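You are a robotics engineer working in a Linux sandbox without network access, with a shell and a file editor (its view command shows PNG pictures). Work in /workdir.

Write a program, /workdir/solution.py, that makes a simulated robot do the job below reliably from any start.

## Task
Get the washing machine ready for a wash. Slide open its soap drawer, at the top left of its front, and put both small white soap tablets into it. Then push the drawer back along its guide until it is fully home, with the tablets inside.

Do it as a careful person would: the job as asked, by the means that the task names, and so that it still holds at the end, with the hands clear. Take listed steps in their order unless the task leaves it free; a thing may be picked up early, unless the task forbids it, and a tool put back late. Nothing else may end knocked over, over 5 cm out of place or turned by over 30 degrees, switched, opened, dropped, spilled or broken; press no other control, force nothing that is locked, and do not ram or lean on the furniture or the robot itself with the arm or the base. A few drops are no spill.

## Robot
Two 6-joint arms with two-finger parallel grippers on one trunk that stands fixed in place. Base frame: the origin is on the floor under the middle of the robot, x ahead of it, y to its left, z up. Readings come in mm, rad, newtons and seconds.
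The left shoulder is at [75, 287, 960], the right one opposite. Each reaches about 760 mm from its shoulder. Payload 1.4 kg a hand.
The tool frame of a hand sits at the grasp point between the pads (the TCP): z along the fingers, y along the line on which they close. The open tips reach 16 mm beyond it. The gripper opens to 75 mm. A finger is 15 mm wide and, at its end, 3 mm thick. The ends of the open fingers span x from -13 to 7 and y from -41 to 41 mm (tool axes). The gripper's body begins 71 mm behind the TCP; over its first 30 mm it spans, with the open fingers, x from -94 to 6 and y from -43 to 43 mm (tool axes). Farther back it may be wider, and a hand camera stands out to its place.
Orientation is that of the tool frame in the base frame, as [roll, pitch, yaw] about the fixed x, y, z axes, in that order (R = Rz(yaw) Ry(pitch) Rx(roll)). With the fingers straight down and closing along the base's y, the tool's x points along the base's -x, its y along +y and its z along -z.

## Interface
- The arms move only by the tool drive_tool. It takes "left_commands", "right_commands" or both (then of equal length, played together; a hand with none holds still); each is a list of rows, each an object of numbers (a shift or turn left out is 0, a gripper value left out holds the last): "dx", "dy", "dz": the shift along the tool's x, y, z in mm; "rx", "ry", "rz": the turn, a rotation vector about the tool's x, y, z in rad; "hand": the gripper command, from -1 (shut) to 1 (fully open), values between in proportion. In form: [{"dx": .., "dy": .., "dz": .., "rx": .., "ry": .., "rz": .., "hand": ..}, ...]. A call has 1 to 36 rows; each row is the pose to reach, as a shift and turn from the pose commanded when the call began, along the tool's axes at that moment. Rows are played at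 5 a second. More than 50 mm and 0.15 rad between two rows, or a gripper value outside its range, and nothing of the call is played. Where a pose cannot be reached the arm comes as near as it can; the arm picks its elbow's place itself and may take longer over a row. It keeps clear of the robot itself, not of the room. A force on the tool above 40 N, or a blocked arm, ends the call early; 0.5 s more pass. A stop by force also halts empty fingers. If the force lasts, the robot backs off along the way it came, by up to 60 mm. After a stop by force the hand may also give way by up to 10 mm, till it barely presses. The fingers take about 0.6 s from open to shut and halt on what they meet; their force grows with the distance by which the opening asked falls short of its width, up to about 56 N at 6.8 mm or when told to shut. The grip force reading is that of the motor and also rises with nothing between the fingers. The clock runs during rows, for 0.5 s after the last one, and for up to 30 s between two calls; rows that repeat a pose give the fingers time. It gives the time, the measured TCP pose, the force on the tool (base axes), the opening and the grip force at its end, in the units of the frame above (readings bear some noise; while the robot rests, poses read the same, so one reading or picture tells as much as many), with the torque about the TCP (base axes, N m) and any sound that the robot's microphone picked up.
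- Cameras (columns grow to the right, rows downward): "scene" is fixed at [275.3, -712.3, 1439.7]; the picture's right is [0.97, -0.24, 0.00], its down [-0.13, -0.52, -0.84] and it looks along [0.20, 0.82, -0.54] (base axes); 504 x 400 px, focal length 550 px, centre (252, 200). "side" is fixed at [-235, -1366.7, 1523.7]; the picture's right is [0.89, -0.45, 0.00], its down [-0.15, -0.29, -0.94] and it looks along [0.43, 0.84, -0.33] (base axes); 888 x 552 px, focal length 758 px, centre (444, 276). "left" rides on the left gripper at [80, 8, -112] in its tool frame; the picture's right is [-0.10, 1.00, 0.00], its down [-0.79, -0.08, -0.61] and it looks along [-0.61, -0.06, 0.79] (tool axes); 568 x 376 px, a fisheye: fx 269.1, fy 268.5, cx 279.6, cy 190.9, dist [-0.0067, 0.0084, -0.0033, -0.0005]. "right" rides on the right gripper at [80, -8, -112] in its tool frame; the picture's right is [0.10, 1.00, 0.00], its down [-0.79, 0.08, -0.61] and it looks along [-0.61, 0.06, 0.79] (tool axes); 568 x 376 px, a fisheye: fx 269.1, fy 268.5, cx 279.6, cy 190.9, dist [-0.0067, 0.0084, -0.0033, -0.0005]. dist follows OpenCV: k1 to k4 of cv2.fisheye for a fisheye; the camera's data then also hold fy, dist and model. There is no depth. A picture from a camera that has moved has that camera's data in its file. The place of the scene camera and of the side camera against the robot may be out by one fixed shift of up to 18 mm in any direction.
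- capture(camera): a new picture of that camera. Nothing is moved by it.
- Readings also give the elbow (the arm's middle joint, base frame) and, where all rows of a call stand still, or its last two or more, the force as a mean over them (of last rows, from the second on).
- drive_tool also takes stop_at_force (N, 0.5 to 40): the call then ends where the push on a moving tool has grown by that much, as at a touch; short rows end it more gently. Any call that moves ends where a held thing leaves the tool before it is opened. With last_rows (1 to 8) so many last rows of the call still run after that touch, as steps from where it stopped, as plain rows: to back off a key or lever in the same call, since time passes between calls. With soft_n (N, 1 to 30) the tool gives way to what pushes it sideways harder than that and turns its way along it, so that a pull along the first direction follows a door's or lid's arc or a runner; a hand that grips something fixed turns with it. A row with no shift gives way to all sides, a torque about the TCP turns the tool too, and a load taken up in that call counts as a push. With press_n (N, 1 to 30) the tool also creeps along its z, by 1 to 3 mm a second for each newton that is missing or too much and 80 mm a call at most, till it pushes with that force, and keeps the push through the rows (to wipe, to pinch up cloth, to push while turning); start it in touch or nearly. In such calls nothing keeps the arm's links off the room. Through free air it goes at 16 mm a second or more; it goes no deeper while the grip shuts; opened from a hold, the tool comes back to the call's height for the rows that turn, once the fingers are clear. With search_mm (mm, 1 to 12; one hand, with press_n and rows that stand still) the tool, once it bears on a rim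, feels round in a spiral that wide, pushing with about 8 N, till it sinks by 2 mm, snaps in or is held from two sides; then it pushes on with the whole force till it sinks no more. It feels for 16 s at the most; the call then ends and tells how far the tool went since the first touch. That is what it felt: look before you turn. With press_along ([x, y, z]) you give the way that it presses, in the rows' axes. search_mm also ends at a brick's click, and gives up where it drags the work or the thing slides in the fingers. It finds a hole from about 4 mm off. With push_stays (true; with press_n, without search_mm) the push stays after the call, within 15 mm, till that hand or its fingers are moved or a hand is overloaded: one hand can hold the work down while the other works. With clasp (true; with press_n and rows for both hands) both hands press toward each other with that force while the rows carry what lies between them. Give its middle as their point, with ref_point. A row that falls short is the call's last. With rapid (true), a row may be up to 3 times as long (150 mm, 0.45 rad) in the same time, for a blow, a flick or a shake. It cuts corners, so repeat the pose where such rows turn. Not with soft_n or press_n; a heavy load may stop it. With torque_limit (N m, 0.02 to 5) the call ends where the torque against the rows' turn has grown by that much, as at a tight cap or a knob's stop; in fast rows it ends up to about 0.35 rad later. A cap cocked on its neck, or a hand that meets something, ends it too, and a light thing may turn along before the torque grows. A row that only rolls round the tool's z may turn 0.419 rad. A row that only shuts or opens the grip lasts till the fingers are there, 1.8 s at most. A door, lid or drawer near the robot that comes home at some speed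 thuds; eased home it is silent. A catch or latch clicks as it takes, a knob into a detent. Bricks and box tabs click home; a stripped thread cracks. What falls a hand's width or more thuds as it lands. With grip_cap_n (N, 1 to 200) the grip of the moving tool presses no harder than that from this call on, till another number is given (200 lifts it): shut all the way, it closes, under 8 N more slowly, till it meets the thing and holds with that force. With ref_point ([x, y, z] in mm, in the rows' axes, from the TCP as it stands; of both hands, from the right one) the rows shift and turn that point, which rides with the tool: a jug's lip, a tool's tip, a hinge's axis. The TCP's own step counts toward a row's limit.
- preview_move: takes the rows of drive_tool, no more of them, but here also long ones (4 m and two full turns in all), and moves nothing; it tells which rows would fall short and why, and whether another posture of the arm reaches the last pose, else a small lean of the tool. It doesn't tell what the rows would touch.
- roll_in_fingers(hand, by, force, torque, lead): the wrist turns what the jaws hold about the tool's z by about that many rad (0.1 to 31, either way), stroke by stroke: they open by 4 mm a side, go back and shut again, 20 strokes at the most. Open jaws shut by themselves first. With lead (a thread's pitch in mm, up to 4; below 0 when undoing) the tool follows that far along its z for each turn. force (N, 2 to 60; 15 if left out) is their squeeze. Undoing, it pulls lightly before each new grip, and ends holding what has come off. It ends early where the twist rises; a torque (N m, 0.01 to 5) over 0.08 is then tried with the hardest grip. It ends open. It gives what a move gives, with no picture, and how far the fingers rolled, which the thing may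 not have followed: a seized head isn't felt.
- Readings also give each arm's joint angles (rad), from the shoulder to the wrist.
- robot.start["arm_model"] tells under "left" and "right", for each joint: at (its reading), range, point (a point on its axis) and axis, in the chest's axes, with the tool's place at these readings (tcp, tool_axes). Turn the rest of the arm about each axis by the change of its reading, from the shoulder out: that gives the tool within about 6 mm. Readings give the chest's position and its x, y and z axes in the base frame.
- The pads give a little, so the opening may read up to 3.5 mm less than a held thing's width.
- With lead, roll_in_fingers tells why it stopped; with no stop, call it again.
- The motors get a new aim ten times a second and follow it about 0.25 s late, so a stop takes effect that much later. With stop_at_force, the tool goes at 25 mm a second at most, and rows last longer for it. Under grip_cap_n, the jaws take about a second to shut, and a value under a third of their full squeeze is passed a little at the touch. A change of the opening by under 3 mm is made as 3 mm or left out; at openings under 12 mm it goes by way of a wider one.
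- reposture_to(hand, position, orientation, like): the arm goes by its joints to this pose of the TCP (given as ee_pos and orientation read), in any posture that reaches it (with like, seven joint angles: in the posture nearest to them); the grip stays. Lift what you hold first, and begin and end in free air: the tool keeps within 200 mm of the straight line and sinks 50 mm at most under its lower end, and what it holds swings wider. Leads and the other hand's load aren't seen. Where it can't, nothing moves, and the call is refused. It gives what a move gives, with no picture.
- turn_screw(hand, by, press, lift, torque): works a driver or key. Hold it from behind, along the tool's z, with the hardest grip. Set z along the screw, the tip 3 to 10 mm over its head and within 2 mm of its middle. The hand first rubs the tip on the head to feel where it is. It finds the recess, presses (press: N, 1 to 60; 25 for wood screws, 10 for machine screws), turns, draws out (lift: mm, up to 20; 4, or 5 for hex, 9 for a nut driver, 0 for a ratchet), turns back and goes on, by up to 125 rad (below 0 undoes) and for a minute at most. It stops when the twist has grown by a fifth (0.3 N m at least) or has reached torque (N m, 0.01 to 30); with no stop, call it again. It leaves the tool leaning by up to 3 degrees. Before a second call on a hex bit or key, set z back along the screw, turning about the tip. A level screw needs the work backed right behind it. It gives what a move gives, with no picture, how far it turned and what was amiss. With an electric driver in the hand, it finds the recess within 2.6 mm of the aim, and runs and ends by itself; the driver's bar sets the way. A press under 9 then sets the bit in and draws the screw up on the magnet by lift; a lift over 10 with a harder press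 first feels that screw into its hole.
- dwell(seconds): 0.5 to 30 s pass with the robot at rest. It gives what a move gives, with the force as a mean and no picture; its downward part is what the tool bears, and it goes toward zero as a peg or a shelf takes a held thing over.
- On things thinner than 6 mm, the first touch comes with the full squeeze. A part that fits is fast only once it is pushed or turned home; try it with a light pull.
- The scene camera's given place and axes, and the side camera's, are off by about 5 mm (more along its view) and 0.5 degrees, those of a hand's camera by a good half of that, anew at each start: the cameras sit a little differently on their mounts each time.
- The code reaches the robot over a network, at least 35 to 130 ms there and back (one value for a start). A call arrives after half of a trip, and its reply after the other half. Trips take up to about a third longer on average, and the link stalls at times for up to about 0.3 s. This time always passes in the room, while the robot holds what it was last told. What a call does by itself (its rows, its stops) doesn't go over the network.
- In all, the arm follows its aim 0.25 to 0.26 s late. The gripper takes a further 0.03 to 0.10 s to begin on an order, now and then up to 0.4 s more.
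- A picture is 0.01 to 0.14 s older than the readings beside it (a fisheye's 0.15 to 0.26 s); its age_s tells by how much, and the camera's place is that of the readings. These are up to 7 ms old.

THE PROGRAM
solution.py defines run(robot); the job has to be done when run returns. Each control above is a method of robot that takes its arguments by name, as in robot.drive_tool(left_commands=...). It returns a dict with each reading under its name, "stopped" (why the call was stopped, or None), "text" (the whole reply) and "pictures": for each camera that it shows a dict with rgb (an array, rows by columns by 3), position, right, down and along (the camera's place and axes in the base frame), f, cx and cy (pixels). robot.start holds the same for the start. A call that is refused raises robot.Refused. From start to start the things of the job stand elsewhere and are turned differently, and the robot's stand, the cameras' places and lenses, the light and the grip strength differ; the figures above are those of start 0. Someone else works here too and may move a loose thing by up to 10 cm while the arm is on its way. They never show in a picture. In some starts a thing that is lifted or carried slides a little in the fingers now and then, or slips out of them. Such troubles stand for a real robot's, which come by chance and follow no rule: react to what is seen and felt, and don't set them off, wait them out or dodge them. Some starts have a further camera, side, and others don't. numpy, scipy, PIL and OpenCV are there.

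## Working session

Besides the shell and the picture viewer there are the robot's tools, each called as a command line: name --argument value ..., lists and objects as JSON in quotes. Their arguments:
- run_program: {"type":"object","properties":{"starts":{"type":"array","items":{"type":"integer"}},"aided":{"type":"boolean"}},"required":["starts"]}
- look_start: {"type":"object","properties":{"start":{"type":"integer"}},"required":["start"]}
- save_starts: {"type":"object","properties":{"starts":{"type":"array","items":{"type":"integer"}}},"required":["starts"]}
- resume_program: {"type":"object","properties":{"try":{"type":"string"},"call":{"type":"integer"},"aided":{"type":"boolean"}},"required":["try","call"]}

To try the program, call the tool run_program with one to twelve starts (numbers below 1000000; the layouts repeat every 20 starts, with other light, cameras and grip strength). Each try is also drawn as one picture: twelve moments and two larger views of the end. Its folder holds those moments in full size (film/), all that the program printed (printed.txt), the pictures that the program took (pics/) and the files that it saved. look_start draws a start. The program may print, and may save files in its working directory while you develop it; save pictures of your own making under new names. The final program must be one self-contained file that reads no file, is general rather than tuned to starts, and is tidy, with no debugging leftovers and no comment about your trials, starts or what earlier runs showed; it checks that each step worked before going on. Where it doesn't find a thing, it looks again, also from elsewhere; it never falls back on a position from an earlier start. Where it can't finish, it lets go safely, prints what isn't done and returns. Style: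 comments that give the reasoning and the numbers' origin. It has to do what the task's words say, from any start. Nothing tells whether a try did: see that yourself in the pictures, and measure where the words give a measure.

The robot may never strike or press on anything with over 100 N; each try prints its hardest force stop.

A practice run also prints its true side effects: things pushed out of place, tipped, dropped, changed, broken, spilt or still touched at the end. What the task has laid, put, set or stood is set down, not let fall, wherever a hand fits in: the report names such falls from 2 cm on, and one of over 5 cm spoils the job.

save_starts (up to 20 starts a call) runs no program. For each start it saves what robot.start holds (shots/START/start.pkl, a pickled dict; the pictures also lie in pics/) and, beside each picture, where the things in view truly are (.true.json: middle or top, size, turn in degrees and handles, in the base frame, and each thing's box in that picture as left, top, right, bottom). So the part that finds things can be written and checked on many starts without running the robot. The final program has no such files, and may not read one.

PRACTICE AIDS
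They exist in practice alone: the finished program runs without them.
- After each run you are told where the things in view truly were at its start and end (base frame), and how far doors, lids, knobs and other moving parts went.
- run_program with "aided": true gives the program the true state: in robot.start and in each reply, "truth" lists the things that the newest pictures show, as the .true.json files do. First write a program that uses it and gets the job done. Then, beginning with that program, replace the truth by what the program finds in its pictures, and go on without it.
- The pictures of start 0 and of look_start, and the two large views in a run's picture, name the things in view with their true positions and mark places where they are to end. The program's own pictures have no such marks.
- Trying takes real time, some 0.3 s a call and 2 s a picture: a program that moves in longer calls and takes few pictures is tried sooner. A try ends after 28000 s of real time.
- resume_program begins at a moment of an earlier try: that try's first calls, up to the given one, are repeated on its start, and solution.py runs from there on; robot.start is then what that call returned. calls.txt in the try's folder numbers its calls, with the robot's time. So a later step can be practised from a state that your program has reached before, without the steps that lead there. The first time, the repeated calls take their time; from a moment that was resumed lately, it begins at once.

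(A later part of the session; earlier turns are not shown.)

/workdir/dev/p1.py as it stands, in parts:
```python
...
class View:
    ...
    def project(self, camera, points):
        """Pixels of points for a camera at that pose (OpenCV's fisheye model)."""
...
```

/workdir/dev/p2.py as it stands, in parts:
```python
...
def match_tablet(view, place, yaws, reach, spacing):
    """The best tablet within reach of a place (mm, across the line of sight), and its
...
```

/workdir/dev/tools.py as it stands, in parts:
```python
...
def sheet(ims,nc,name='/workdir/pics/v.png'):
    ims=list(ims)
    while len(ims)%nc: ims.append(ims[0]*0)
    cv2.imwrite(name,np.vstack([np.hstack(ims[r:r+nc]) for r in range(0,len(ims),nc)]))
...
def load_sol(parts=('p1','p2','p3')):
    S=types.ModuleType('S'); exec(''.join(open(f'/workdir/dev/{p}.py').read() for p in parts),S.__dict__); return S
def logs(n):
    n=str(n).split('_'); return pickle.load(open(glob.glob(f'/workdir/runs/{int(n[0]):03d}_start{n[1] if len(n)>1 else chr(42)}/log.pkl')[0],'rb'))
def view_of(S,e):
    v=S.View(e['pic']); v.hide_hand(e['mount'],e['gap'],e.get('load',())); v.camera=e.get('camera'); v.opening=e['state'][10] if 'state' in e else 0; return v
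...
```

```bash
cd /workdir/dev; cat p1.py
```

```text
"""Put two soap tablets into the drawer of a washing machine and push it home.

The left hand pinches the drawer's handle, draws it out and keeps hold of it,
the right hand brings the tablets, and the left hand pushes the drawer home.

The arms are soft and their readings are off by millimetres and degrees, which
is as much as a tablet is high. So before each close approach the hand's own
camera is matched against a line drawing of the machine, and all plans are made
in the machine's frame: origin on the floor under the front of the shut
drawer's handle, u to the right, d into the machine, z up. Lengths are in mm.
"""
import cv2
import numpy as np
from scipy.ndimage import map_coordinates
from scipy.spatial.transform import Rotation

DEG = np.pi / 180


class Trouble(Exception):
    """A step failed in a way that its own retries could not mend."""


# ------------------------------------------------------------------ geometry
# Poses are 4 x 4 matrices. All helpers also take stacks of them.

def pose(position, axes):
    position, axes = np.asarray(position, float), np.asarray(axes, float)
    result = np.zeros(np.broadcast_shapes(position.shape[:-1], axes.shape[:-2]) + (4, 4))
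    result[..., :3, :3], result[..., :3, 3], result[..., 3, 3] = axes, position, 1
    return result


def turned(vector):
    return Rotation.from_rotvec(vector).as_matrix()


def yawed(angle):
    return turned(np.multiply.outer(angle, [0, 0, 1]))


def nudge(step):
    """The pose for a shift (first three numbers) and a rotation vector (last three)."""
    return pose(step[..., :3], turned(step[..., 3:6]))


def step_between(start, end):
    """The shift and rotation vector that lead from one pose to another, in its axes."""
    relative = np.linalg.inv(start) @ end
    return np.r_[relative[:3, 3], Rotation.from_matrix(relative[:3, :3]).as_rotvec()]


def placed(where, points):
    """Points (n x 3) given in a pose's own frame, in the frame around it."""
    return np.asarray(points) @ np.swapaxes(where[..., :3, :3], -1, -2) + where[..., None, :3, 3]


def shifted(where, shift):
    return pose(where[..., :3, 3] + shift, where[..., :3, :3])


def aimed(heading, tilt, roll=0.0):
    """Tool axes: fingers tilted from straight down toward a heading, the camera
    under them, and then rolled about their own length."""
    return yawed(heading) @ turned(np.multiply.outer(np.pi - tilt, [0, 1, 0])) @ yawed(roll)


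def along_line(corners, spacing):
    """Evenly spread points on a polyline, with its direction at each."""
    corners = np.asarray(corners, float)
    points, directions = [], []
    for a, b in zip(corners[:-1], corners[1:]):
        length = np.linalg.norm(b - a)
        count = max(1, round(length / spacing))
        points.append(a + np.outer((np.arange(count) + 0.5) / count, b - a))
        directions.append(np.tile((b - a) / length, (count, 1)))
    return np.vstack(points), np.vstack(directions)


def evolve(score, population, rounds, keep=60):
    """The fittest rows of a population, best first, after some rounds of breeding.

    Children differ from a parent by the difference of two others, so the search
    narrows by itself and needs no step sizes."""
    random = np.random.default_rng(0)
    for _ in range(rounds):
        best = population[np.argsort(-score(population))[:keep]]
        a, b, c = best[random.integers(keep, size=(3, 12 * keep))]
        population = np.vstack([best, a + random.uniform(0.1, 0.8, (len(a), 1)) * (b - c)])
    return population[np.argsort(-score(population))[:keep]]


# --------------------------------------------------------------- the machine
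# Its sizes were measured from pictures of it; only its place is unknown.

TOP, FRONT, LEFT, RIGHT = 850.0, 24.9, -107.1, 484.0
TRAVEL = 200.0
TRAY_FLOOR, TRAY_RIM, TRAY_FRONT = 741.0, 815.0, 46.4
TRAY_WALLS = (-80.6, 4.5, 48.3, 88.9)       # the wide compartment is the first
PANEL = (-105.9, 107.2, 731.5, 824.0)       # the drawer's front: left, right, bottom, top
PANEL_BACK = 43.0
HANDLE = (-60.0, 60.9, 744.1, 767.1)
HANDLE_FRONT = -2.4
DISPLAY = (314.4, 457.4, 782.9, 811.4)
DISPLAY_FRONT = 21.9
DIAL, DIAL_RADIUS = (185.0, 2.7, 776.0), 20.2
SEAMS = (727.6, 829.0, 109.0)               # round the control strip: lower, upper, upright
TABLET = np.array([36.0, 24.0, 14.0])
CHAMFER = 3.3                               # on all of a tablet's edges

# How a line shows: any change of brightness, the border of something dark
# (drawn anticlockwise as seen), a thin dark line, a thin bright line.
STEP, BORDER, GROOVE, RIDGE = range(4)


class Drawing:
    """Points on lines, each with the line's direction, its kind, and whether it
    rides with the drawer."""

    def __init__(self, lines, spacing):
        parts = [along_line(corners, spacing) for corners, _, _ in lines]
        counts = [len(points) for points, _ in parts]
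        self.points = np.vstack([points for points, _ in parts])
        self.directions = np.vstack([directions for _, directions in parts])
        self.kinds = np.repeat([kind for _, kind, _ in lines], counts)
        self.rides = np.repeat([rides for _, _, rides in lines], counts)

    def keep(self, chosen):
        for name in ("points", "directions", "kinds", "rides"):
            setattr(self, name, getattr(self, name)[chosen])
        return self

    def at(self, opening):
        return self.points - np.multiply.outer(np.multiply.outer(opening, self.rides), [0, 1, 0])


def upright_rectangle(sides, depth):
    left, right, bottom, top = sides
    return [(left, depth, bottom), (right, depth, bottom), (right, depth, top),
            (left, depth, top), (left, depth, bottom)]


def machine_drawing(opening, from_front):
    """The lines of the machine that show in any light, seen from in front of the
    handle or else from above. Its edges are rounded, so their outlines lie a
    millimetre or two off the faces' planes."""
    lower, upper, upright = SEAMS
    shut = opening < 30
    seam_start = (LEFT if shut else upright) + 8
    angles = np.linspace(0, 2 * np.pi, 17)
    dial = DIAL + DIAL_RADIUS * np.c_[np.cos(angles), 0 * angles, np.sin(angles)]
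    fixed = [([(seam_start, FRONT, z), (RIGHT - 12, FRONT, z)], GROOVE) for z in (lower, upper)]
    fixed += [([(u, FRONT + 2, 560), (u, FRONT + 2, 720)], STEP) for u in (LEFT - 3.8, RIGHT)]
    fixed += [(upright_rectangle(DISPLAY, DISPLAY_FRONT), BORDER), (dial, BORDER)]
    riding = []
    if from_front:
        left, right, _, top = HANDLE
        riding += [(upright_rectangle(HANDLE, HANDLE_FRONT), STEP),
                   ([(left, HANDLE_FRONT, top), (left, FRONT, top),
                     (right, FRONT, top), (right, HANDLE_FRONT, top)], STEP)]
    else:
        fixed.append(([(LEFT, FRONT + 15, TOP - 0.3), (LEFT, FRONT + 255, TOP - 0.3)], STEP))
    if shut:
        fixed.append(([(upright, FRONT, lower + 5), (upright, FRONT, upper - 5)], GROOVE))
    else:
        left, right, bottom, top = PANEL
        fixed.append(([(LEFT + 15, FRONT + 1.5, upper + 0.8), (upright - 10, FRONT + 1.5, upper + 0.8)], STEP))
        riding += [([(u, TRAY_FRONT + 6, TRAY_RIM + z), (u, TRAY_FRONT + 170, TRAY_RIM + z)], RIDGE)
                   for u, z in zip(TRAY_WALLS, (1.6, -1, -1, 0.2))]
        riding += [([(u, FRONT + 2, bottom + 6), (u, FRONT + 2, top - 8)], STEP) for u in (left, right)]
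        across = [(PANEL_BACK, top + 1), (FRONT, bottom)] + [(FRONT - 1.7, top - 0.6)] * (not from_front)
        riding += [([(left + 10, d, z), (right - 5, d, z)], STEP) for d, z in across]
    return Drawing([line + (0,) for line in fixed] + [line + (1,) for line in riding], 7)


def in_sight(eye, points, opening):
    """Which points no part of the machine hides. The parts are drawn a little
    small, so that they do not hide their own edges."""
    back = PANEL_BACK - opening
    parts = [((LEFT + 2, FRONT + 3, 0), (RIGHT - 1, 620, TOP - 4)),
             ((PANEL[0] + 1, FRONT + 2.5 - opening, PANEL[2] + 1), (PANEL[1] - 1, back - 1, PANEL[3] - 1)),
             ((HANDLE[0] + 1, HANDLE_FRONT + 1 - opening, HANDLE[2] + 1),
              (HANDLE[1] - 1, FRONT - 1 - opening, HANDLE[3] - 1)),
             (np.add(DIAL, (-20, 2, -20)), np.add(DIAL, (20, FRONT, 20)))]
    parts += [((u - 1, back, TRAY_FLOOR), (u + 1, FRONT + 5, TRAY_RIM - 3)) for u in TRAY_WALLS]
    parts.append(((TRAY_WALLS[0], back, TRAY_FLOOR - 4), (TRAY_WALLS[-1], FRONT + 5, TRAY_FLOOR - 1)))
    rays = points - eye + 1e-9
    seen = np.ones(rays.shape[:-1], bool)
    for low, high in parts:
        a, b = (low - eye) / rays, (high - eye) / rays
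        enter, leave = np.minimum(a, b).max(-1), np.maximum(a, b).min(-1)
        seen &= (enter > leave) | (enter > 1) | (leave < 0)
    return seen


# ------------------------------------------------------------------ pictures

# One finger as its camera sees it (tool axes, y from the pad outward), measured
# on the gripper: down its back to the tip, and up the inner edge.
FINGER_OUTLINE = np.array([(7, 23.4, -50.9), (7, 7.5, -12.7), (7, 2.7, 14), (7, 0, 14),
                           (-5.2, 0, 14), (-22.7, 0, -9), (-40.4, 0, -37)])


def both_fingers(points, gap):
    one = np.asarray(points, float) + [0, gap / 2, 0]
    return one, one * [1, -1, 1]


class View:
    """A picture from a hand's camera, with the means to match lines in it."""

    HEADINGS = 16

    def __init__(self, picture):
        self.picture = picture
        self.rgb = np.asarray(picture["rgb"], np.float32)
        # In log brightness a contrast is the same in dim and in bright light.
        self.grey = np.log(cv2.GaussianBlur(self.rgb.mean(2), (0, 0), 0.6) + 10)
        rows, columns = np.indices(self.grey.shape)
        # The lens is black from a little over one radian off its axis.
        self.free = np.hypot(columns - picture["cx"], rows - picture["cy"]) < 1.03 * picture["f"]
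        self.free[:4] = self.free[-4:] = self.free[:, :4] = self.free[:, -4:] = False

    def project(self, camera, points):
        """Pixels of points for a camera at that pose (OpenCV's fisheye model)."""
        x, y, z = np.moveaxis((points - camera[..., None, :3, 3]) @ camera[..., :3, :3], -1, 0)
        radius = np.hypot(x, y) + 1e-9
        angle = np.minimum(np.arctan2(radius, z), 1.5)
        scale = angle * np.polyval([*self.picture["dist"][::-1], 1], angle * angle) / radius
        return np.stack([self.picture["cx"] + self.picture["f"] * scale * x,
                         self.picture["cy"] + self.picture["fy"] * scale * y], -1)

    def normals(self, camera, points, directions):
        run = self.project(camera, points + 0.1 * directions) - self.project(camera, points)
        run /= np.linalg.norm(run, axis=-1, keepdims=True) + 1e-9
        return np.stack([-run[..., 1], run[..., 0]], -1)

    def index(self, pixels):
        rows, columns = self.grey.shape
        return (np.clip(pixels[..., 1] + 0.5, 0, rows - 1).astype(int),
                np.clip(pixels[..., 0] + 0.5, 0, columns - 1).astype(int))

    def heading(self, normals):
        angle = np.arctan2(normals[..., 1], normals[..., 0])
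        return np.round(angle * self.HEADINGS / (2 * np.pi)).astype(int) % self.HEADINGS

    def hide_hand(self, mount, gap, load=()):
        """Leave out what the fingers, the gripper's body and a load (its corners) cover."""
        covered = np.zeros(self.grey.shape, np.uint8)
        outline = np.vstack([FINGER_OUTLINE, [(-75, 0, -47), (-96, 0, -64), (7, 25, -64)]])
        for finger in both_fingers(outline, gap):
            pixels = self.project(mount, along_line(np.vstack([finger, finger[:1]]), 3)[0])
            cv2.fillPoly(covered, [np.int32(pixels)], 1)
        (left, top), (right, _) = np.int32(self.project(mount, np.array([(7, -62, -59), (7, 62, -59.0)])))
        covered[top:, left:right] = 1
        if len(load):
            cv2.fillConvexPoly(covered, cv2.convexHull(np.int32(self.project(mount, load))), 1)
        self.free &= cv2.dilate(covered, np.ones((11, 11))) == 0

    def line_maps(self, reach, half):
        """For each kind of line and each heading of its normal: how clearly such
        a line passes within reach of a pixel, from 0 to 1 (0.5 at contrast half)."""
        smooth = cv2.GaussianBlur(self.grey, (0, 0), 0.9)
        gy, gx = np.gradient(smooth)
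        (gxy, gxx), gyy = np.gradient(gx), np.gradient(gy, axis=0)
        maps = np.zeros((4, self.HEADINGS) + smooth.shape, np.float32)
        disc = cv2.getStructuringElement(cv2.MORPH_ELLIPSE, (2 * reach + 1,) * 2)
        for k in range(self.HEADINGS):
            angle = 2 * np.pi * k / self.HEADINGS
            c, s = np.float32(np.cos(angle)), np.float32(np.sin(angle))
            rise, sideways = c * gx + s * gy, np.abs(c * gy - s * gx)
            bend = 3 * (c * c * gxx + 2 * c * s * gxy + s * s * gyy)
            for kind, contrast in ((BORDER, rise - sideways), (GROOVE, bend - np.abs(rise) - sideways),
                                   (RIDGE, -bend - np.abs(rise) - sideways)):
                contrast = np.maximum(3 * contrast, 0) * self.free
                near = cv2.dilate(contrast / (contrast + half), disc)
                maps[kind, k] = cv2.GaussianBlur(near, (0, 0), 0.5 + reach / 2)
        maps[STEP] = np.maximum(maps[BORDER], np.roll(maps[BORDER], self.HEADINGS // 2, 0))
        return maps

    def nearest_lines(self, pixels, normals, kinds, reach):
        """How far along its normal each point's line really lies, and its contrast."""
        offsets = np.arange(-reach - 2, reach + 2.01, 0.25)
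        runs = normals[:, None, None, ::-1] * [1, -1] * np.arange(-2, 3)[:, None]
        grid = pixels[:, None, None] + offsets[:, None, None] * normals[:, None, None] + runs
        profile = map_coordinates(self.grey, [grid[..., 1], grid[..., 0]], order=1, mode="nearest").mean(2)
        before, middle, after = profile[:, :-16], profile[:, 8:-8], profile[:, 16:]
        rise = profile[:, 12:-4] - profile[:, 4:-12]
        contrast = np.choose(kinds[:, None], [np.abs(rise), rise, np.minimum(before, after) - middle,
                                              middle - np.maximum(before, after)])
        best = contrast.argmax(1)
        inside = (best > 0) & (best < contrast.shape[1] - 1)
        return offsets[8:-8][best], np.maximum(contrast.max(1), 0) * inside

    def fit(self, scene, drawing, guess, mean, covariance, reaches, clear=0.12):
        """Adjust some unknowns till a drawing lies on the picture's lines.

        scene(unknowns) gives the camera's pose and the drawing's points; mean and
        covariance say what is known beforehand. Returns the unknowns, their new
        covariance and, for each point, how well a line bears it out (0 to 1)."""
        unknowns, prior = np.array(guess, float), np.linalg.inv(covariance)
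        probes = 1e-3 * np.sqrt(np.diag(covariance))
        for reach in reaches:
            camera, points = scene(unknowns)
            pixels, normals = self.project(camera, points), self.normals(camera, points, drawing.directions)
            offsets, contrast = self.nearest_lines(pixels, normals, drawing.kinds, reach)
            trust = np.minimum(contrast / clear, 1) * self.free[self.index(pixels)]
            moved = self.project(*scene(unknowns + np.diag(probes))) - pixels
            slopes = (moved * normals).sum(-1).T / probes
            change, misfit = np.zeros(len(unknowns)), offsets
            for _ in range(6):
                support = trust / (1 + (3 * misfit / reach) ** 2)
                # Neighbouring points err alike, so each counts as good to half the reach only.
                weighted = slopes.T * support / (reach / 2) ** 2
                information = weighted @ slopes + prior
                change = np.linalg.solve(information, weighted @ offsets + prior @ (mean - unknowns))
                misfit = offsets - slopes @ change
            unknowns += change
        return unknowns, np.linalg.inv(information), support


def find_mount(view, nominal, gap):
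    """The camera's pose on its gripper. The given one is off by about 2.5 mm and
    0.3 degrees; the dark fingers in the picture tell the rest."""
    one, other = both_fingers(FINGER_OUTLINE, gap)
    drawing = Drawing([(one, BORDER, 0), (other[::-1], BORDER, 0)], 3.5)
    spread = np.diag(np.square([3, 3, 3, 0.3 * DEG, 0.3 * DEG, 0.3 * DEG]))
    error, _, support = view.fit(lambda e: (nominal @ nudge(e), drawing.points), drawing,
                                 np.zeros(6), np.zeros(6), spread, (14, 10, 6, 4, 3, 2))
    return nominal @ nudge(error), support.mean()


# The share of the drawing that has to lie on lines of a picture. The right pose
# gives a third to nine tenths, by the light; a wrong one a quarter at the most.
MATCH = 0.3


class Belief:
    """Where one hand stands to the machine, kept up as by a Kalman filter.

    The state is the machine's place and yaw in the arm's readings (0-3), the
    shift and turn of the true tool from the read one (4-9), and how far the
    drawer is out (10)."""

    # The readings are off by some mm and 2 to 6 degrees, all axes together.
    FRESH = np.array([25, 25, 4, 6 * DEG, 6, 6, 6, 2.5 * DEG, 2.5 * DEG, 2.5 * DEG, 2])

    def __init__(self, state, spread):
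        self.state, self.covariance = np.array(state, float), np.diag(np.square(spread))

    @staticmethod
    def machine(state):
        return pose(state[..., :3], yawed(state[..., 3]))

    @classmethod
    def true_tool(cls, state, reading):
        """The tool's pose in the machine's frame when the arm reads this pose."""
        return np.linalg.inv(cls.machine(state)) @ reading @ nudge(state[..., 4:10])

    def reading_for(self, tool):
        return self.machine(self.state) @ tool @ np.linalg.inv(nudge(self.state[4:10]))

    def loosen(self, step):
        """The arm's error changes with its posture: the more, the farther it went."""
        way = np.linalg.norm(step[:3]) / 200 + np.linalg.norm(step[3:])
        self.covariance[4:10, 4:10] += np.diag(np.repeat([1.5 + 2 * way, (0.4 + 0.7 * way) * DEG], 3) ** 2)

    def set_opening(self, opening, spread):
        self.state[10], self.covariance[10], self.covariance[:, 10] = opening, 0, 0
        self.covariance[10, 10] = spread ** 2

    def update(self, view, reading, mount, from_front, guesses=None):
        """Match the machine's drawing to a picture. Returns the share of its points
        that lie on lines there; the belief changes only if that is convincing."""
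        drawing = machine_drawing(self.state[10], from_front)

        def scene(state):
            return self.true_tool(state, reading) @ mount, drawing.at(state[..., 10])

        def surprise(states):
            off = states - self.state
            return (off @ np.linalg.inv(self.covariance) * off).sum(-1) / 2

        camera, points = scene(self.state)
        drawing.keep(in_sight(camera[:3, 3], points, self.state[10])
                     & view.free[view.index(view.project(camera, points))])
        if len(drawing.points) < 25:
            return 0.0
        headings = view.heading(view.normals(*scene(self.state), drawing.directions))
        if guesses is None:
            guesses = np.random.default_rng(0).multivariate_normal(self.state, self.covariance, 6000)
        # Blurred maps first: the drawing may start some 30 pixels off its lines.
        for reach in (4, 1):
            maps = view.line_maps(reach, 0.1)

            def score(states):
                where = view.index(view.project(*scene(states)))
                return maps[(drawing.kinds, headings) + where].sum(-1) - surprise(states) / 2

            guesses = evolve(score, guesses, 3)
        fits = [view.fit(scene, drawing, guess, self.state, self.covariance, (5, 4, 3, 2.5, 2.5))
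                for guess in guesses[:24:4]]
        state, covariance, support = max(fits, key=lambda fit: fit[2].sum() - surprise(fit[0]) / 2)
        if support.mean() > MATCH:
            self.state, self.covariance = state, covariance
        return support.mean()


def find_machine(view, reading, mount):
    """A first belief from the two dark marks on the white control strip, the
    display and the copper dial; None if the machine's lines do not bear it out."""
    display = [(u, DISPLAY_FRONT, np.mean(DISPLAY[2:])) for u in np.linspace(*DISPLAY[:2], 7)[1:-1]]
    dial = np.add(DIAL, [(0, 0, 0), (10, 0, 0), (-10, 0, 0), (0, 0, 8), (0, 0, -8)])
    by_display = [(u, FRONT, z) for u, z in ((245, 795), (285, 795), (370, 750), (410, 750), (350, 840), (420, 840))]
    by_dial = [(u, FRONT, z) for u, z in ((125, 776), (245, 776), (185, 840), (185, 715), (50, 795), (-50, 795))]
    marks = np.vstack([display, dial, by_display, by_dial])
    # Copper is dark in the blue channel.
    blue = np.log(cv2.GaussianBlur(view.rgb[..., 2], (0, 0), 2) + 10)

    def score(states):
        where = view.index(view.project(Belief.true_tool(states, reading) @ mount, marks))
        shade, hidden = blue[where], ~view.free[where]
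        dark, light = np.where(hidden, 6, shade)[:, :10], np.where(hidden, 3, shade)[:, 10:]
        strip = light.mean(1) - light.std(1)
        return (np.minimum(strip - dark[:, :5].mean(1), 1.2) + np.minimum(strip - dark[:, 5:].mean(1), 0.8)
                + 0.5 * strip - 0.02 * np.square(states[:, 4:] / Belief.FRESH[4:]).sum(1))

    # Anywhere within the arms' reach, its front more or less toward the robot.
    random = np.random.default_rng(0)
    states = random.normal(0, Belief.FRESH, (150000, 11))
    states[:, [0, 1, 3]] = random.uniform([400, -350, -160 * DEG], [850, 250, -70 * DEG], (len(states), 3))
    states = evolve(score, states, 4, keep=150)
    belief = Belief(np.r_[states[0, :4], np.zeros(7)], Belief.FRESH * np.r_[2, 2, 1, 2, np.ones(7)])
    belief.state = states[0]
    guesses = states[random.integers(40, size=6000)] + random.normal(0, Belief.FRESH / 4, (6000, 11))
    quality = belief.update(view, reading, mount, True, guesses)
    return belief if quality > MATCH else None
```

```bash
cd /workdir/dev; cat p3.py; cat harness.py; cat build.sh; cat mkexp.py; cat audit.py
```

```text
# ------------------------------------------------------------------ the arms
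# Link lengths and joint ranges are those of robot.start["arm_model"].

SHOULDERS = {"left": np.array([60, 300, 960.0]), "right": np.array([60, -300, 960.0])}
UPPER_ARM, FOREARM, ELBOW_OFFSET = 264.0, np.hypot(245, 60), np.arctan2(60, 245)
STRETCH = 513.0                 # shoulder to wrist, 3 mm short of a straight arm
TIP = 16.0                      # the fingertips, beyond the TCP


def arm_slack(side, reading):
    """What is left of the arm's stretch (mm) and of its tightest joint range
    (hundredths of a rad) at a pose. Below zero the pose is out of reach."""
    x, z = reading[..., :3, 0], reading[..., :3, 2]
    wrist = reading[..., :3, 3] - 44 * x - 166.3 * z - SHOULDERS[side]
    outward = wrist * [1, 1, 0] / np.linalg.norm(wrist[..., :2], axis=-1, keepdims=True)
    across = np.cross([0, 0, 1], outward)
    pitch = np.arctan2(-z[..., 2], (z * outward).sum(-1))
    yaw = np.arcsin(np.clip((z * across).sum(-1), -1, 1))
    unrolled = -outward * np.sin(pitch)[..., None] - np.multiply.outer(np.cos(pitch), [0, 0, 1])
    roll = np.arccos(np.clip((x * unrolled).sum(-1), -1, 1))
    out = (wrist * outward).sum(-1) - 20 - 74 * np.cos(pitch)
    up = wrist[..., 2] + 74 * np.sin(pitch)
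    span = np.hypot(out, up)
    bend = np.arccos(np.clip((span ** 2 - UPPER_ARM ** 2 - FOREARM ** 2) / (2 * UPPER_ARM * FOREARM), -1, 1))
    shoulder = np.arctan2(out, up) - np.arctan2(FOREARM * np.sin(bend), UPPER_ARM + FOREARM * np.cos(bend))
    elbow = bend + ELBOW_OFFSET
    ranges = [3.05 - elbow, 1.52 - np.abs(pitch + np.pi / 2 - shoulder - elbow), 1.53 - np.abs(yaw), 2.06 - roll]
    return STRETCH - span, 100 * np.min(ranges, 0)


def hand_shape(gap):
    """Points on the edges of a gripper (tool axes): fingers, body and camera."""
    finger = [[(7, 3, 16), (7, 7, -11), (7, 23, -52), (7, 23, -66), (-96, 14, -64), (-96, 14, -51),
               (-75, 12, -47), (-55, 9, -37), (-30, 5, -9), (-8, 3, 16)],
              [(7, 0, -50), (7, 0, 16), (-8, 0, 16), (-30, 0, -9), (-55, 0, -37), (-96, 0, -51)]]
    lines = [side for line in finger for side in both_fingers(line, gap)]
    lines += [[(6, 43, z), (6, -43, z), (-94, -43, z), (-94, 43, z), (6, 43, z)] for z in (-66, -88)]
    lines += [[(-14, y, -120), (71, y, -120), (87, y, -104), (103, y, -120), (87, y, -136), (71, y, -120)]
              for y in (-22, 22)]
    return np.vstack([along_line(line, 9)[0] for line in lines] + lines)


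def tool_at(stance):
    """The tool's pose for a stance: the place (u, d, z) of the middle between the
    fingertips, and the heading, tilt and roll of aimed()."""
    stance = np.asarray(stance, float)
    axes = aimed(stance[..., 3], stance[..., 4], stance[..., 5])
    return pose(stance[..., :3] - TIP * axes[..., 2], axes)


class Hand:
    """One arm with its gripper and camera."""

    def __init__(self, robot, side):
        self.robot, self.side, self.reply = robot, side, robot.start
        # Rows count from the commanded pose, which no reading tells; so it is kept here.
        self.command = self.looked_from = self.reading()
        self.belief, self.stopped = None, False
        picture = robot.start["pictures"][side]
        axes = Rotation.from_matrix(np.transpose([picture[name] for name in ("right", "down", "along")]))
        self.nominal = np.linalg.inv(self.reading()) @ pose(picture["position"], axes.as_matrix())
        self.mount, self.mount_match = find_mount(View(picture), self.nominal, self.gap())

    def reading(self):
        angles = self.reply[self.side + "_orientation"]
        return pose(self.reply[self.side + "_ee_pos"], Rotation.from_euler("xyz", angles).as_matrix())

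    def gap(self):
        return self.reply[self.side + "_finger_gap"]

    def force(self):
        return np.array(self.reply[self.side + "_ft_force"])

    def tool(self):
        return Belief.true_tool(self.belief.state, self.reading())

    def slack(self, tools):
        return np.minimum(*arm_slack(self.side, self.belief.reading_for(tools)))

    def play(self, poses, gap=None, pace=25.0, rest=1, **options):
        """Go through poses (as read) at pace mm a row. False if the call was stopped."""
        track, last = [], self.command
        for goal in poses:
            # A pose beyond reach would be cut short unnoticed, and the command lost track of.
            stretch = min(arm_slack(self.side, goal)[0], 0)
            inward = (SHOULDERS[self.side] - goal[:3, 3]) * [1, 1, 0]
            goal = shifted(goal, -1.1 * stretch * inward / np.linalg.norm(inward))
            step = step_between(last, goal)
            count = int(max(np.linalg.norm(step[:3]) / pace, np.linalg.norm(step[3:]) / (0.004 * pace))) + 1
            track += [last @ nudge(step * (k + 1) / count) for k in range(count)]
            last = goal
        track += [last] * rest
        for first in range(0, len(track), 36):
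            part = track[first:first + 36]
            rows = [dict(zip(("dx", "dy", "dz", "rx", "ry", "rz"), step_between(self.command, goal).tolist()))
                    for goal in part]
            if gap is not None:
                rows[0]["hand"] = float(np.clip(gap / 37.5 - 1, -1, 1))
            self.reply = self.robot.drive_tool(**{self.side + "_commands": rows}, **options)
            self.command = part[-1]
            # Friction explains 15 mm of lag. Much more with no force means that the
            # robot has cut the move short, to keep clear of itself.
            lag = np.linalg.norm((self.command - self.reading())[:2, 3])
            self.stopped = bool(self.reply["stopped"]) or lag > 28 and np.linalg.norm(self.force()) < 12
            if self.stopped:
                self.command = self.reading()
                return False
        return True

    def grip(self, gap, **options):
        """Set the fingers; they may start 0.5 s late and take a second."""
        self.play([], gap, rest=7, **options)

    def go(self, tools, **options):
        return self.play(self.belief.reading_for(np.reshape(tools, (-1, 4, 4))), **options)

    def steer(self, tool, tolerance, tries=8):
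        """Bring the measured pose to a goal. Friction leaves the arm up to 15 mm
        from its command, so the command is moved by what is missing, but no more
        than 22 mm past the goal: that presses with about 20 N at the most.
        Returns what is still missing, in the machine's axes."""
        goal, self.stopped = self.belief.reading_for(tool), False
        for _ in range(tries):
            error = step_between(self.reading(), goal)
            if np.linalg.norm(error[:3]) < tolerance and np.linalg.norm(error[3:]) < tolerance * DEG:
                break
            lead = step_between(goal, self.command @ nudge(error))
            lead[:3] *= min(1, 22 / np.linalg.norm(lead[:3]))
            lead[3:] *= min(1, 4 * DEG / np.linalg.norm(lead[3:]))
            if not self.play([goal @ nudge(lead)], pace=6):
                break
        return tool[:3, 3] - self.tool()[:3, 3]

    def glide(self, tools):
        """Follow close-set poses, making up for the arm's lag at each."""
        for tool in tools:
            self.steer(tool, 1.0, tries=1)
            if self.stopped:
                return False
        return True

    def touch_down(self, tool):
        """Sink onto the surface that a pose lies on. The arm is soft (a third of a
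        newton per mm, downward), so a touch shows as a hand that stays behind."""
        halts = 0
        for _ in range(8):
            before = self.tool()[2, 3]
            self.steer(pose(np.r_[tool[:2, 3], before - 5], tool[:3, :3]), 0, tries=1)
            above = self.tool()[2, 3] - tool[2, 3]
            halts = halts + 1 if before - self.tool()[2, 3] < 1.5 else 0
            # One halt may be friction; it counts only where the pictures put the surface too.
            if halts >= (1 if above < 1 else 2) or above < -8 or self.stopped:
                return

    def photograph(self, load=()):
        view = View(self.robot.capture(camera=self.side)["pictures"][self.side])
        # The fingers show badly against a dark floor; then a later picture has to do.
        if self.mount_match < 0.7 and self.gap() > 40:
            self.mount, self.mount_match = max((self.mount, self.mount_match),
                                               find_mount(view, self.nominal, self.gap()), key=lambda m: m[1])
        view.hide_hand(self.mount, self.gap(), load)
        return view

    def look(self, load=()):
        """Take a picture and bring the belief up to date. Returns the view, with the camera's
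        pose in the machine's frame, the drawer's opening and how well the drawing matched."""
        view = self.photograph(load)
        self.belief.loosen(step_between(self.looked_from, self.reading()))
        self.looked_from = self.reading()
        view.match = self.belief.update(view, self.reading(), self.mount, self.side == "left")
        view.camera, view.opening = self.tool() @ self.mount, self.belief.state[10]
        return view


# ------------------------------------------------------------------ planning

class Ground:
    """A height map of all that the right hand has to stay above."""

    CORNER, CELLS = np.array([-300, -600]), (1000, 900)     # one cell a millimetre

    def __init__(self, opening, tablets, berth):
        front = TRAY_FRONT - opening
        blocks = [(TRAY_WALLS[0], TRAY_WALLS[1], front, FRONT, TRAY_FLOOR),
                  (LEFT, TRAY_WALLS[0] + 2, front, FRONT, TRAY_RIM),
                  (TRAY_WALLS[1] - 2, TRAY_WALLS[3] + 3, front, FRONT, TRAY_RIM),
                  (LEFT, PANEL[1] + 2, HANDLE_FRONT - opening, front + 2, PANEL[3] + 4),
                  (DIAL[0] - 28, DIAL[0] + 28, 0, FRONT, DIAL[2] + 28),
                  (LEFT - 3, RIGHT + 5, FRONT, 400, TOP),
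                  (-150, 170, -600, -30 - opening, 880),      # the left hand, on the handle
                  (-300, LEFT - 25, -600, 400, 1500)]         # a wall may stand beside the machine
        self.heights = np.zeros(self.CELLS, np.float32)
        for u0, u1, d0, d1, height in blocks:
            self.cover([(u0, d0), (u1, d0), (u1, d1), (u0, d1)], height)
        for tablet in tablets:
            self.cover(placed(tablet_pose(tablet), TABLET_CORNERS)[:4, :2], tablet[2] + TABLET[2])
        self.heights = cv2.dilate(self.heights, cv2.getStructuringElement(cv2.MORPH_ELLIPSE, (2 * berth + 1,) * 2))

    def cover(self, outline, height):
        block = cv2.fillConvexPoly(np.zeros_like(self.heights), np.int32(np.round(outline - self.CORNER)), float(height))
        np.maximum(self.heights, block, out=self.heights)

    def rise(self, tools, points):
        """How far each tool has to rise for its points to be clear (below 0: may sink).
        A turned hand errs most far from its tips, so there more room is kept."""
        world = placed(tools, points)
        cells = np.clip(np.round(world[..., :2] - self.CORNER), 0, np.array(self.CELLS[::-1]) - 1).astype(int)
        room = np.clip(0.06 * (np.linalg.norm(points - [0, 0, TIP], axis=1) - 30), 0, 6)
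        return (self.heights[cells[..., 1], cells[..., 0]] + room - world[..., 2]).max(-1)


def route(hand, stances, ground, points, spacing, room=0.0):
    """Poses along straight lines between stances, each tilted further till the arm
    reaches it and raised till it clears the ground by room."""
    stances, weights = np.array(stances, float), np.array([1, 1, 1, 120, 120, 120])
    track = [stances[:1]] if len(stances) == 1 else []
    for a, b in zip(stances[:-1], stances[1:]):
        track.append(np.linspace(a, b, int(np.linalg.norm((b - a) * weights) / spacing) + 2)[1:])
    track = np.vstack(track)
    for _ in range(50):
        tools = tool_at(track)
        short, low = (hand.slack(tools) < 2) & (track[:, 4] < 75 * DEG), ground.rise(tools, points) + room > 0.5
        if not (short | low).any():
            break
        track[:, 4] += short * 0.5 * DEG
        track[:, 2] += low * 1.5
    return tool_at(track)


def best_stance(cost, low, high):
    """The cheapest numbers within bounds, and their cost."""
    def score(numbers):
        return -cost(np.clip(numbers, low, high))

    start = np.random.default_rng(0).uniform(low, high, (4000, len(low)))
    best = np.clip(evolve(score, start, 14, keep=40)[:1], low, high)
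    return best[0], cost(best)[0]


HANDLE_OPENING = 50.0       # the handle is 24 mm high: 13 mm to spare on either side


def plan_handle(hand):
    """A stance that pinches the shut drawer's handle from above and below.

    Flat fingers get the deepest hold on its lip, but at the end of the pull the
    wrist's range calls for some slant; turning the hand a little eases that."""
    shape = hand_shape(HANDLE_OPENING)

    def stances(numbers):
        u, heading, tilt = numbers.T
        stance = np.c_[u, 0 * u, 0 * u + np.mean(HANDLE[2:]) - 1, heading, tilt, 0 * u + 90 * DEG]
        stance[:, 1] = FRONT - 2.5 - placed(tool_at(stance), shape)[..., 1].max(1)
        return stance

    def cost(numbers):
        stance = stances(numbers)
        tools = tool_at(stance)
        slack = np.min([hand.slack(shifted(tools, [0, -out, 0])) for out in (0, TRAVEL / 2, TRAVEL)], 0)
        overhang = LEFT - 10 - placed(tools, shape)[..., 0].min(1)
        return (((78 - stance[:, 4] / DEG) / 4) ** 2 + ((90 - stance[:, 3] / DEG) / 10) ** 2 + 0.02 * np.abs(stance[:, 0] - 15)
                + 5 * np.maximum(5 - slack, 0) + 5 * np.maximum(overhang, 0))

    # Turned to the left of square, the wrist would come up against the robot's trunk.
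    numbers, _ = best_stance(cost, [-20, 60 * DEG, 55 * DEG], [35, 92 * DEG, 80 * DEG])
    return stances(numbers[None])[0]


def plan_grasp(hand, tablet, others, opening, like=None):
    """The cost, the stance and the opening of the fingers for taking a tablet; if
    an earlier stance is given, turned much like that one.

    Far out the arm reaches only with slanted fingers, so the fingers' squareness to
    the tablet, their being level, and room for the camera have to be traded off."""
    ground = Ground(opening, others, 3)
    plans = []
    for width, yaw in ((TABLET[1], tablet[3] + np.pi / 2), (TABLET[0], tablet[3])):
        across, along = yawed(yaw)[:, 0], yawed(yaw)[:, 1]
        for spare in (24, 14):
            shape = hand_shape(width + spare)
            tips = np.vstack(both_fingers([(7, 0, TIP), (-8, 0, TIP)], width))

            def stances(numbers):
                axes = aimed(*numbers.T[:3])
                # The pads bear about 7 mm up from their tips; those end 1 mm above the top.
                place = tablet[:3] + np.outer(numbers[:, 3], along) + 7 * axes[..., 2]
                place[:, 2] = tablet[2] + 1 - ((tips - [0, 0, TIP]) @ axes[:, 2].T).min(0)
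                return np.c_[place, numbers[:, :3]]

            def cost(numbers):
                tools = tool_at(stances(numbers))
                closing = tools[:, :3, 1]
                askew = np.arctan2(np.abs(closing @ along), np.abs(closing @ across)) / DEG
                slope = np.abs(closing[:, 2])
                # The lower of two open fingers may rest on the top: the arm gives way.
                blocked = ground.rise(tools, shape) - slope * spare / 2
                change = 0 if like is None else np.square((numbers[:, :3] - like[3:]) / (8 * DEG)).sum(1)
                return (change + (askew / 9) ** 2 + (slope / 0.13) ** 2 + ((numbers[:, 1] / DEG - 30) / 20) ** 2
                        + (numbers[:, 3] / 4) ** 2 + (numbers[:, 2] / (60 * DEG)) ** 2
                        + 3 * np.maximum(4 - hand.slack(tools), 0) + 3 * np.maximum(blocked, 0))

            numbers, value = best_stance(cost, [80 * DEG, 10 * DEG, -60 * DEG, -9], [210 * DEG, 70 * DEG, 60 * DEG, 9])
            # Across its width a tablet is held best, and wide fingers forgive more.
            plans.append((value + (width > TABLET[1]) + 3 * (spare < 24), stances(numbers[None])[0], width + spare))
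    return min(plans, key=lambda plan: plan[0])


HOOK_OPENING = 34.0     # lifts the gripper's body as far off the top as a finger's root


def hook_stroke(stance, across=38, back=32):
    """The shift for a hooked tablet: across the finger, and as far back along it
    as friction safely allows, 40 degrees."""
    axes = yawed(stance[..., 3])
    return -back * axes[..., 0] - across * np.sign(stance[..., 5:]) * axes[..., 1]


def plan_hook(hand, tablet, others, opening, like=None):
    """As plan_grasp, for a tablet too far out for that. On its side the hand can lie flatter,
    and so reaches some 50 mm farther. Friction on a tablet's top does not move it, so
    the sloping back of the lower finger is laid on the edge at its side."""
    ground, shape = Ground(opening, others, 3), hand_shape(HOOK_OPENING)
    face = TABLET_CORNERS[4:] * (1 - 2 * CHAMFER / TABLET) * [1, 1, 0] @ yawed(tablet[3]).T

    def layout(numbers):
        """The stances, and how far each fingertip reaches past the corner that it bears on."""
        heading, tilt, roll, beyond = numbers.T
        ahead, side = yawed(heading)[..., 0], np.sign(roll)[:, None]
        aside, axes = side * yawed(heading)[..., 1], aimed(heading, tilt, roll)
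        corner = face[(aside @ face.T).argmax(1)]
        # 10 of the fingertip's 15 mm overhang, which puts its outer edge 3 mm deep.
        lowest = (tablet[:3] + [0, 0, TABLET[2] - 3] + beyond[:, None] * ahead
                  + (10 + (corner * aside).sum(1, keepdims=True)) * aside)
        place = lowest - 7 * axes[..., 0] + side * (HOOK_OPENING / 2 + 3) * axes[..., 1]
        return np.c_[place, numbers[:, :3]], beyond - (corner * ahead).sum(1)

    def cost(numbers):
        stances, overlap = layout(numbers)
        stroke = hook_stroke(stances)
        start, end = tool_at(stances), shifted(tool_at(stances), stroke)
        # Safely inside the top's edges, but toward its front: there the camera can overhang.
        u, d, _ = (tablet[:3] + stroke).T
        astray = 0.3 * (np.maximum(LEFT + 35 - u, 0) + np.maximum(FRONT + 45 - d, 0)) + 0.06 * np.maximum(d - 100, 0)
        blocked = np.maximum(ground.rise(start, shape), ground.rise(end, shape))
        change = 0 if like is None else np.square((numbers[:, :3] - like[3:]) / (8 * DEG)).sum(1)
        return (change + ((numbers[:, 3] - 8) / 4) ** 2 + (np.minimum(overlap - 4, 0) / 4) ** 2 + astray
                + ((np.abs(numbers[:, 2]) / DEG - 62) / 6) ** 2 + ((numbers[:, 1] / DEG - 60) / 15) ** 2
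                + 0.05 * (50 - hand.slack(end)) + 3 * np.maximum(1 - hand.slack(start), 0) + 3 * np.maximum(blocked, 0))

    numbers, value = best_stance(cost, [80 * DEG, 40 * DEG, -80 * DEG, -12], [210 * DEG, 80 * DEG, 80 * DEG, 10])
    return value, layout(numbers[None])[0][0], HOOK_OPENING


def plan_release(hand, load, held, ground, opening):
    """The stance that brings a held tablet lowest in the wide compartment. load are
    the points of hand and tablet, held is the tablet's pose in the tool."""
    front = TRAY_FRONT - opening

    def stances(numbers):
        stance = np.c_[numbers[:, :2], np.full(len(numbers), TRAY_FLOOR), numbers[:, 2:]]
        stance[:, 2] += ground.rise(tool_at(stance), load) + 2
        return stance

    def cost(numbers):
        tools = tool_at(stances(numbers))
        tablet = tools @ held
        off_middle = np.abs(tablet[:, 0, 3] - np.mean(TRAY_WALLS[:2]))
        # Level and toward the drawer's front, where it leaves room for the next one.
        return (tablet[:, 2, 3] - TRAY_FLOOR + 30 * (1 - tablet[:, 2, 2]) + 0.1 * off_middle
                + 0.03 * (tablet[:, 1, 3] - front) + 3 * np.abs(numbers[:, 4])
                + 5 * np.maximum(3 - hand.slack(tools), 0))

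    numbers, _ = best_stance(cost, [TRAY_WALLS[0] + 15, front + 25, 130 * DEG, 10 * DEG, -35 * DEG],
                             [TRAY_WALLS[1] - 15, FRONT - 35, 205 * DEG, 60 * DEG, 35 * DEG])
    return stances(numbers[None])[0]


# ======================= DEV HARNESS =======================
import pickle, copy, time, traceback, sys
np.set_printoptions(precision=1, suppress=True, linewidth=220)
LOG = []; TXT = []; TRUTH = {}; JOB = []
SC = np.array([1, 1, 1, 57.3, 1, 1, 1, 57.3, 57.3, 57.3, 1])
def note(*a): TXT.append(' '.join(str(x) for x in a))
def caller():
    f = sys._getframe(2); n = []
    while f and len(n) < 4:
        if f.f_code.co_name not in ('go', 'play', 'wrap', '_play', '_look', '_grip', '<module>', 'carry_out', 'run', '_run'): n.append(f.f_code.co_name)
        f = f.f_back
    return '<'.join(n[:2])
def take(r):
    for t in r.get('truth') or []:
        if t['name'].endswith('drawer') and 'M' not in TRUTH:
            H = np.array(t['handles'][0]) - np.array(t['axis']) * t['now']; TRUTH['M'] = np.linalg.inv(pose([H[0], H[1], 0], yawed(-135 * DEG)))
    tabs = [np.r_[placed(TRUTH['M'], [t['centre']])[0] - [0, 0, 7], (t['yaw'] + 135) * DEG, t['tilt']] for t in r.get('truth') or [] if 'tablet' in t['name'] and 'M' in TRUTH]
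    s = [t['now'] for t in r.get('truth') or [] if t['name'].endswith('drawer')]
    return tabs, s
class Proxy:
    def __init__(s, r): s.r = r; s.start = r.start; s.Refused = r.Refused; s.tabs, s.s = take(r.start); s.n = 0
    def drive_tool(s, **k): s.n += 1; return s.r.drive_tool(**k)
    def capture(s, **k): s.n += 1; r = s.r.capture(**k); s.tabs, s.s = take(r); s.keys = list(r); return r
_play0 = Hand.play
def _play(self, poses, gap=None, *a, **k):
    ok = _play0(self, poses, gap, *a, **k); r = self.reply
    t = self.tool() if self.belief else self.reading(); e = self.reading()[:3, 3] - self.command[:3, 3]
    note(self.robot.n, '%.0fs' % r['t'], self.side[0], caller(), 'tip', t[:3, 3] + 16 * t[:3, 2], 'lag', e, 'F', self.force(), 'gap', self.gap(), r[self.side + '_grip_force'], 'slk %.0f %.0f' % arm_slack(self.side, self.command), ('STOP ' + str(r['stopped'])) if r['stopped'] else '', [l for l in r['text'].splitlines() if 'sound' in l.lower() or 'hear' in l.lower()] or '')
    return ok
Hand.play = _play
_photo0 = Hand.photograph
def _photo(self, load=()):
    v = _photo0(self, load); v.tabs = self.robot.tabs
    LOG.append(dict(side=self.side, tag=caller(), pic=v.picture, reading=self.reading(), gap=self.gap(), load=load, mount=self.mount, tabs=self.robot.tabs, s=self.robot.s, n=self.robot.n, finds=[],
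                    prior=copy.deepcopy((self.belief.state, self.belief.covariance)) if self.belief else None, looked=self.looked_from, M=TRUTH.get('M')))
    return v
Hand.photograph = _photo
_look0 = Hand.look
def _look(self, load=()):
    before = self.tool(); v = _look0(self, load); d = step_between(before, self.tool())
    LOG[-1].update(state=self.belief.state.copy(), cov=self.belief.covariance.copy(), match=v.match, camera=v.camera, tag=caller())
    note(self.robot.n, 'LOOK', len(LOG) - 1, self.side[0], caller(), 'match %.2f' % v.match, 'jump', self.tool()[:3, 3] - before[:3, 3], d[3:] / DEG, 'state', self.belief.state * SC, 'true s', self.robot.s)
    return v
Hand.look = _look
_find0 = find_tablets
def find_tablets(view, level, area, *a, **k):
    true = [t[:4] for t in view.tabs if abs(t[2] - level) < 25 and area[0] - 10 < t[0] < area[1] + 10 and area[2] - 10 < t[1] < area[3] + 10]
    got = true if USE_TRUTH else _find0(view, level, area, *a, **k)
    LOG[-1]['finds'].append((level, np.array(area), got))
    note('   tablets', [np.r_[t[:3], np.degrees(t[3]) % 180, 100 * match_tablet(view, t[:3], [t[3]], 2, 1.)[0]] for t in got], 'true', [np.r_[t[:3], np.degrees(t[3]) % 180, t[4]] for t in view.tabs])
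    return got
for _n in ('plan_grasp', 'plan_hook', 'plan_release', 'plan_handle'):
    def _w(f, n):
        def wrap(*a, **k):
            r = f(*a, **k); st = r[1] if n in ('plan_grasp', 'plan_hook') else r
            note('   ', n, st * [1, 1, 1, 57.3, 57.3, 57.3], ('cost %.1f gap %.0f' % (r[0], r[2])) if n in ('plan_grasp', 'plan_hook') else ''); return r
        return wrap
    globals()[_n] = _w(globals()[_n], _n)
_grip0 = Hand.grip
def _grip(self, gap, **k):
    if EXTRA and self.side == 'right':
        b = copy.deepcopy(self.belief); lf = self.looked_from; self.look(); self.belief = b; self.looked_from = lf
    return _grip0(self, gap, **k)
Hand.grip = _grip
EXTRA = USE_TRUTH
_run = run
def run(robot):
    t0 = time.time(); p = Proxy(robot)
    try: _run(p)
    except Exception: note(traceback.format_exc()); print(traceback.format_exc()[-600:])
    open('trace.txt', 'w').write('\n'.join(TXT).replace('array', '')); pickle.dump(LOG, open('log.pkl', 'wb'))
    print('calls', p.n, 'looks', len(LOG), 'real %.0fs' % (time.time() - t0), 'low matches', ['%d:%.2f' % (i, e['match']) for i, e in enumerate(LOG) if e.get('match', 1) < 0.45])
#!/bin/bash
cd /workdir/dev
cat p1.py p2.py p3.py p4.py > ../solution.py
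if [ "$1" != final ]; then echo "USE_TRUTH=${1:-False}" >> ../solution.py; cat harness.py >> ../solution.py; fi
python3 -c "import ast;ast.parse(open('/workdir/solution.py').read())"
"""python3 mkexp.py 12_107 12 body.py : solution.py = p1..p4 + harness + restore at log entry idx + body"""
import sys,re,glob
from tools import *
name,idx,body=sys.argv[1],int(sys.argv[2]),sys.argv[3]
L=logs(name); e=L[idx]; a,b=name.split('_')
tr=open(f'/workdir/runs/{int(a):03d}_start{b}/trace.txt').read().splitlines()
def lag(side):
    ls=[l for l in tr if re.match(r'\d+ \d+s '+side,l) and int(l.split()[0])<e['n']]
    return [float(x) for x in re.search(r'lag \[(.*?)\]',ls[-1]).group(1).split()]
el=[x for x in L[:idx+1] if x['side']=='left' and 'state' in x][-1]
src=''.join(open(f'/workdir/dev/{p}.py').read() for p in ('p1','p2','p3','p4'))+'USE_TRUTH=False\n'+open('harness.py').read()
src+=f'''
def restore(p):
    TRUTH['M']=np.array({e['M'].tolist()})
    job=Job.__new__(Job)
    for side,state,mount,lag in (('right',{e['state'].tolist()},{e['mount'].tolist()},{lag('r')}),('left',{el['state'].tolist()},{el['mount'].tolist()},{lag('l')})):
        h=Hand.__new__(Hand); h.robot,h.side,h.reply=p,side,p.start; h.looked_from=h.reading(); h.command=shifted(h.reading(),-np.array(lag)); h.stopped=False
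        h.mount=np.array(mount); h.mount_match=1; h.belief=Belief(state,np.ones(11)); h.belief.covariance=np.array({e['cov'].tolist()}); setattr(job,side,h)
    job.taken_from=None; job.inside=[]; job.misses=[]; job.pinch=None; job.to_do=[]
    return job
def truth(job,tag=''):
    job.right.robot.capture(camera='scene' if tag.startswith('S') else 'right'); t=[x for x in job.right.robot.tabs if x[2]>840]
    print(tag,'true',[np.r_[x[:3],np.degrees(x[3])%180,x[4]] for x in t]); return [x[:4] for x in t]
def tip(h): t=h.tool(); return t[:3,3]+16*t[:3,2]
def run(robot):
    p=Proxy(robot)
    try: body(restore(p))
    except Exception: print(traceback.format_exc()[-900:])
    open('trace.txt','w').write('\\n'.join(TXT).replace('array','')); pickle.dump(LOG,open('log.pkl','wb'))
'''+open(body).read()
open('/workdir/solution.py','w').write(src); print('resume at call',e['n'])
import sys,glob,re
for d in sorted(sum((glob.glob(f'/workdir/runs/{int(a):03d}_start*') for a in sys.argv[1:]),[])):
    L=[re.sub(' +',' ',l).replace('[ ','[') for l in open(d+'/trace.txt').read().splitlines()]; o=[]; fmax=0; plan=None; slide=0
    for l in L:
        m=re.match(r'(\d+) \d+s (\w) (\S+) tip \[(.*?)\].* F \[(.*?)\] gap (\S+) (\S+)',l)
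        if 'plan_grasp' in l: plan=re.search(r'\[(.*?)\] cost (\S+)',l)
        if 'plan_hook' in l and (not o or o[-1]!='HOOK'): o.append('HOOK')
        if 'tablets []' in l: o.append('none')
        if not m: continue
        tip=[float(x) for x in m[4].split()]; F=sum(float(x)**2 for x in m[5].split())**.5
        if m[2]=='r': fmax=max(fmax,F)
        if m[3]=='grip<pick': o.append('pick(c%s dz%.0f gap%s)'%(plan[2],tip[2]-float(plan[1].split()[2]),m[6]))
        if m[3]=='grip<deliver': o.append('rel(z%.0f)'%(tip[2]-741))
        if m[3]=='grip<take_handle': o.append('handle(%s)'%m[6])
        if m[3]=='slide<shut_drawer': slide=max(slide,F)
        if 'STOP' in l: o.append('STOP@%s:%s:%s'%(m[1],m[3],l.split('STOP')[1][:26]))
        if 'heard' in l: o.append(re.search('heard: (.*?)[\'"]',l)[1])
    print(d[-8:],*o,'Fr%.0f Fshut%.0f'%(fmax,slide))
```

```bash
cd /workdir/dev; cat > t20.py <<'E'
from tools import *
S=load_sol(); L=logs('19_218')
ims=[]
for i in (4,10,11,12,13,24):
    e=L[i]; v=view_of(S,e)
    c=v.project(v.camera,np.array([[36,45,857.]]))[0].astype(int)
    im=e['pic']['rgb'][:,:,::-1].copy()
    im[~v.free]=im[~v.free]*0.8+[40,0,0]
    pad=cv2.copyMakeBorder(im,100,100,100,100,0)
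    cr=pad[c[1]+100-60:c[1]+100+60,c[0]+100-80:c[0]+100+80].astype(np.float32)
    m=np.percentile(cr,80); cr=np.clip((cr-m*0.55)*255/(m*0.6),0,255).astype(np.uint8)
    cr=cv2.resize(cr,None,fx=3,fy=3,interpolation=cv2.INTER_CUBIC); cv2.putText(cr,str(i),(5,18),0,.6,(0,255,255),2); ims.append(cr)
    print(i,[ (round(float(S.match_tablet(v,np.array(p[:3]),np.arange(0,np.pi,7.5*S.DEG),6,1.)[0]),2)) for p in ([54.5,41,850],[17,50,850])])
sheet(ims,3)
E
python3 t20.py
```

```text
4 [-0.0, 0.57]
10 [0.35, 0.2]
11 [0.44, 0.18]
12 [0.15, 0.22]
13 [0.34, 0.26]
24 [0.17, 0.22]
```

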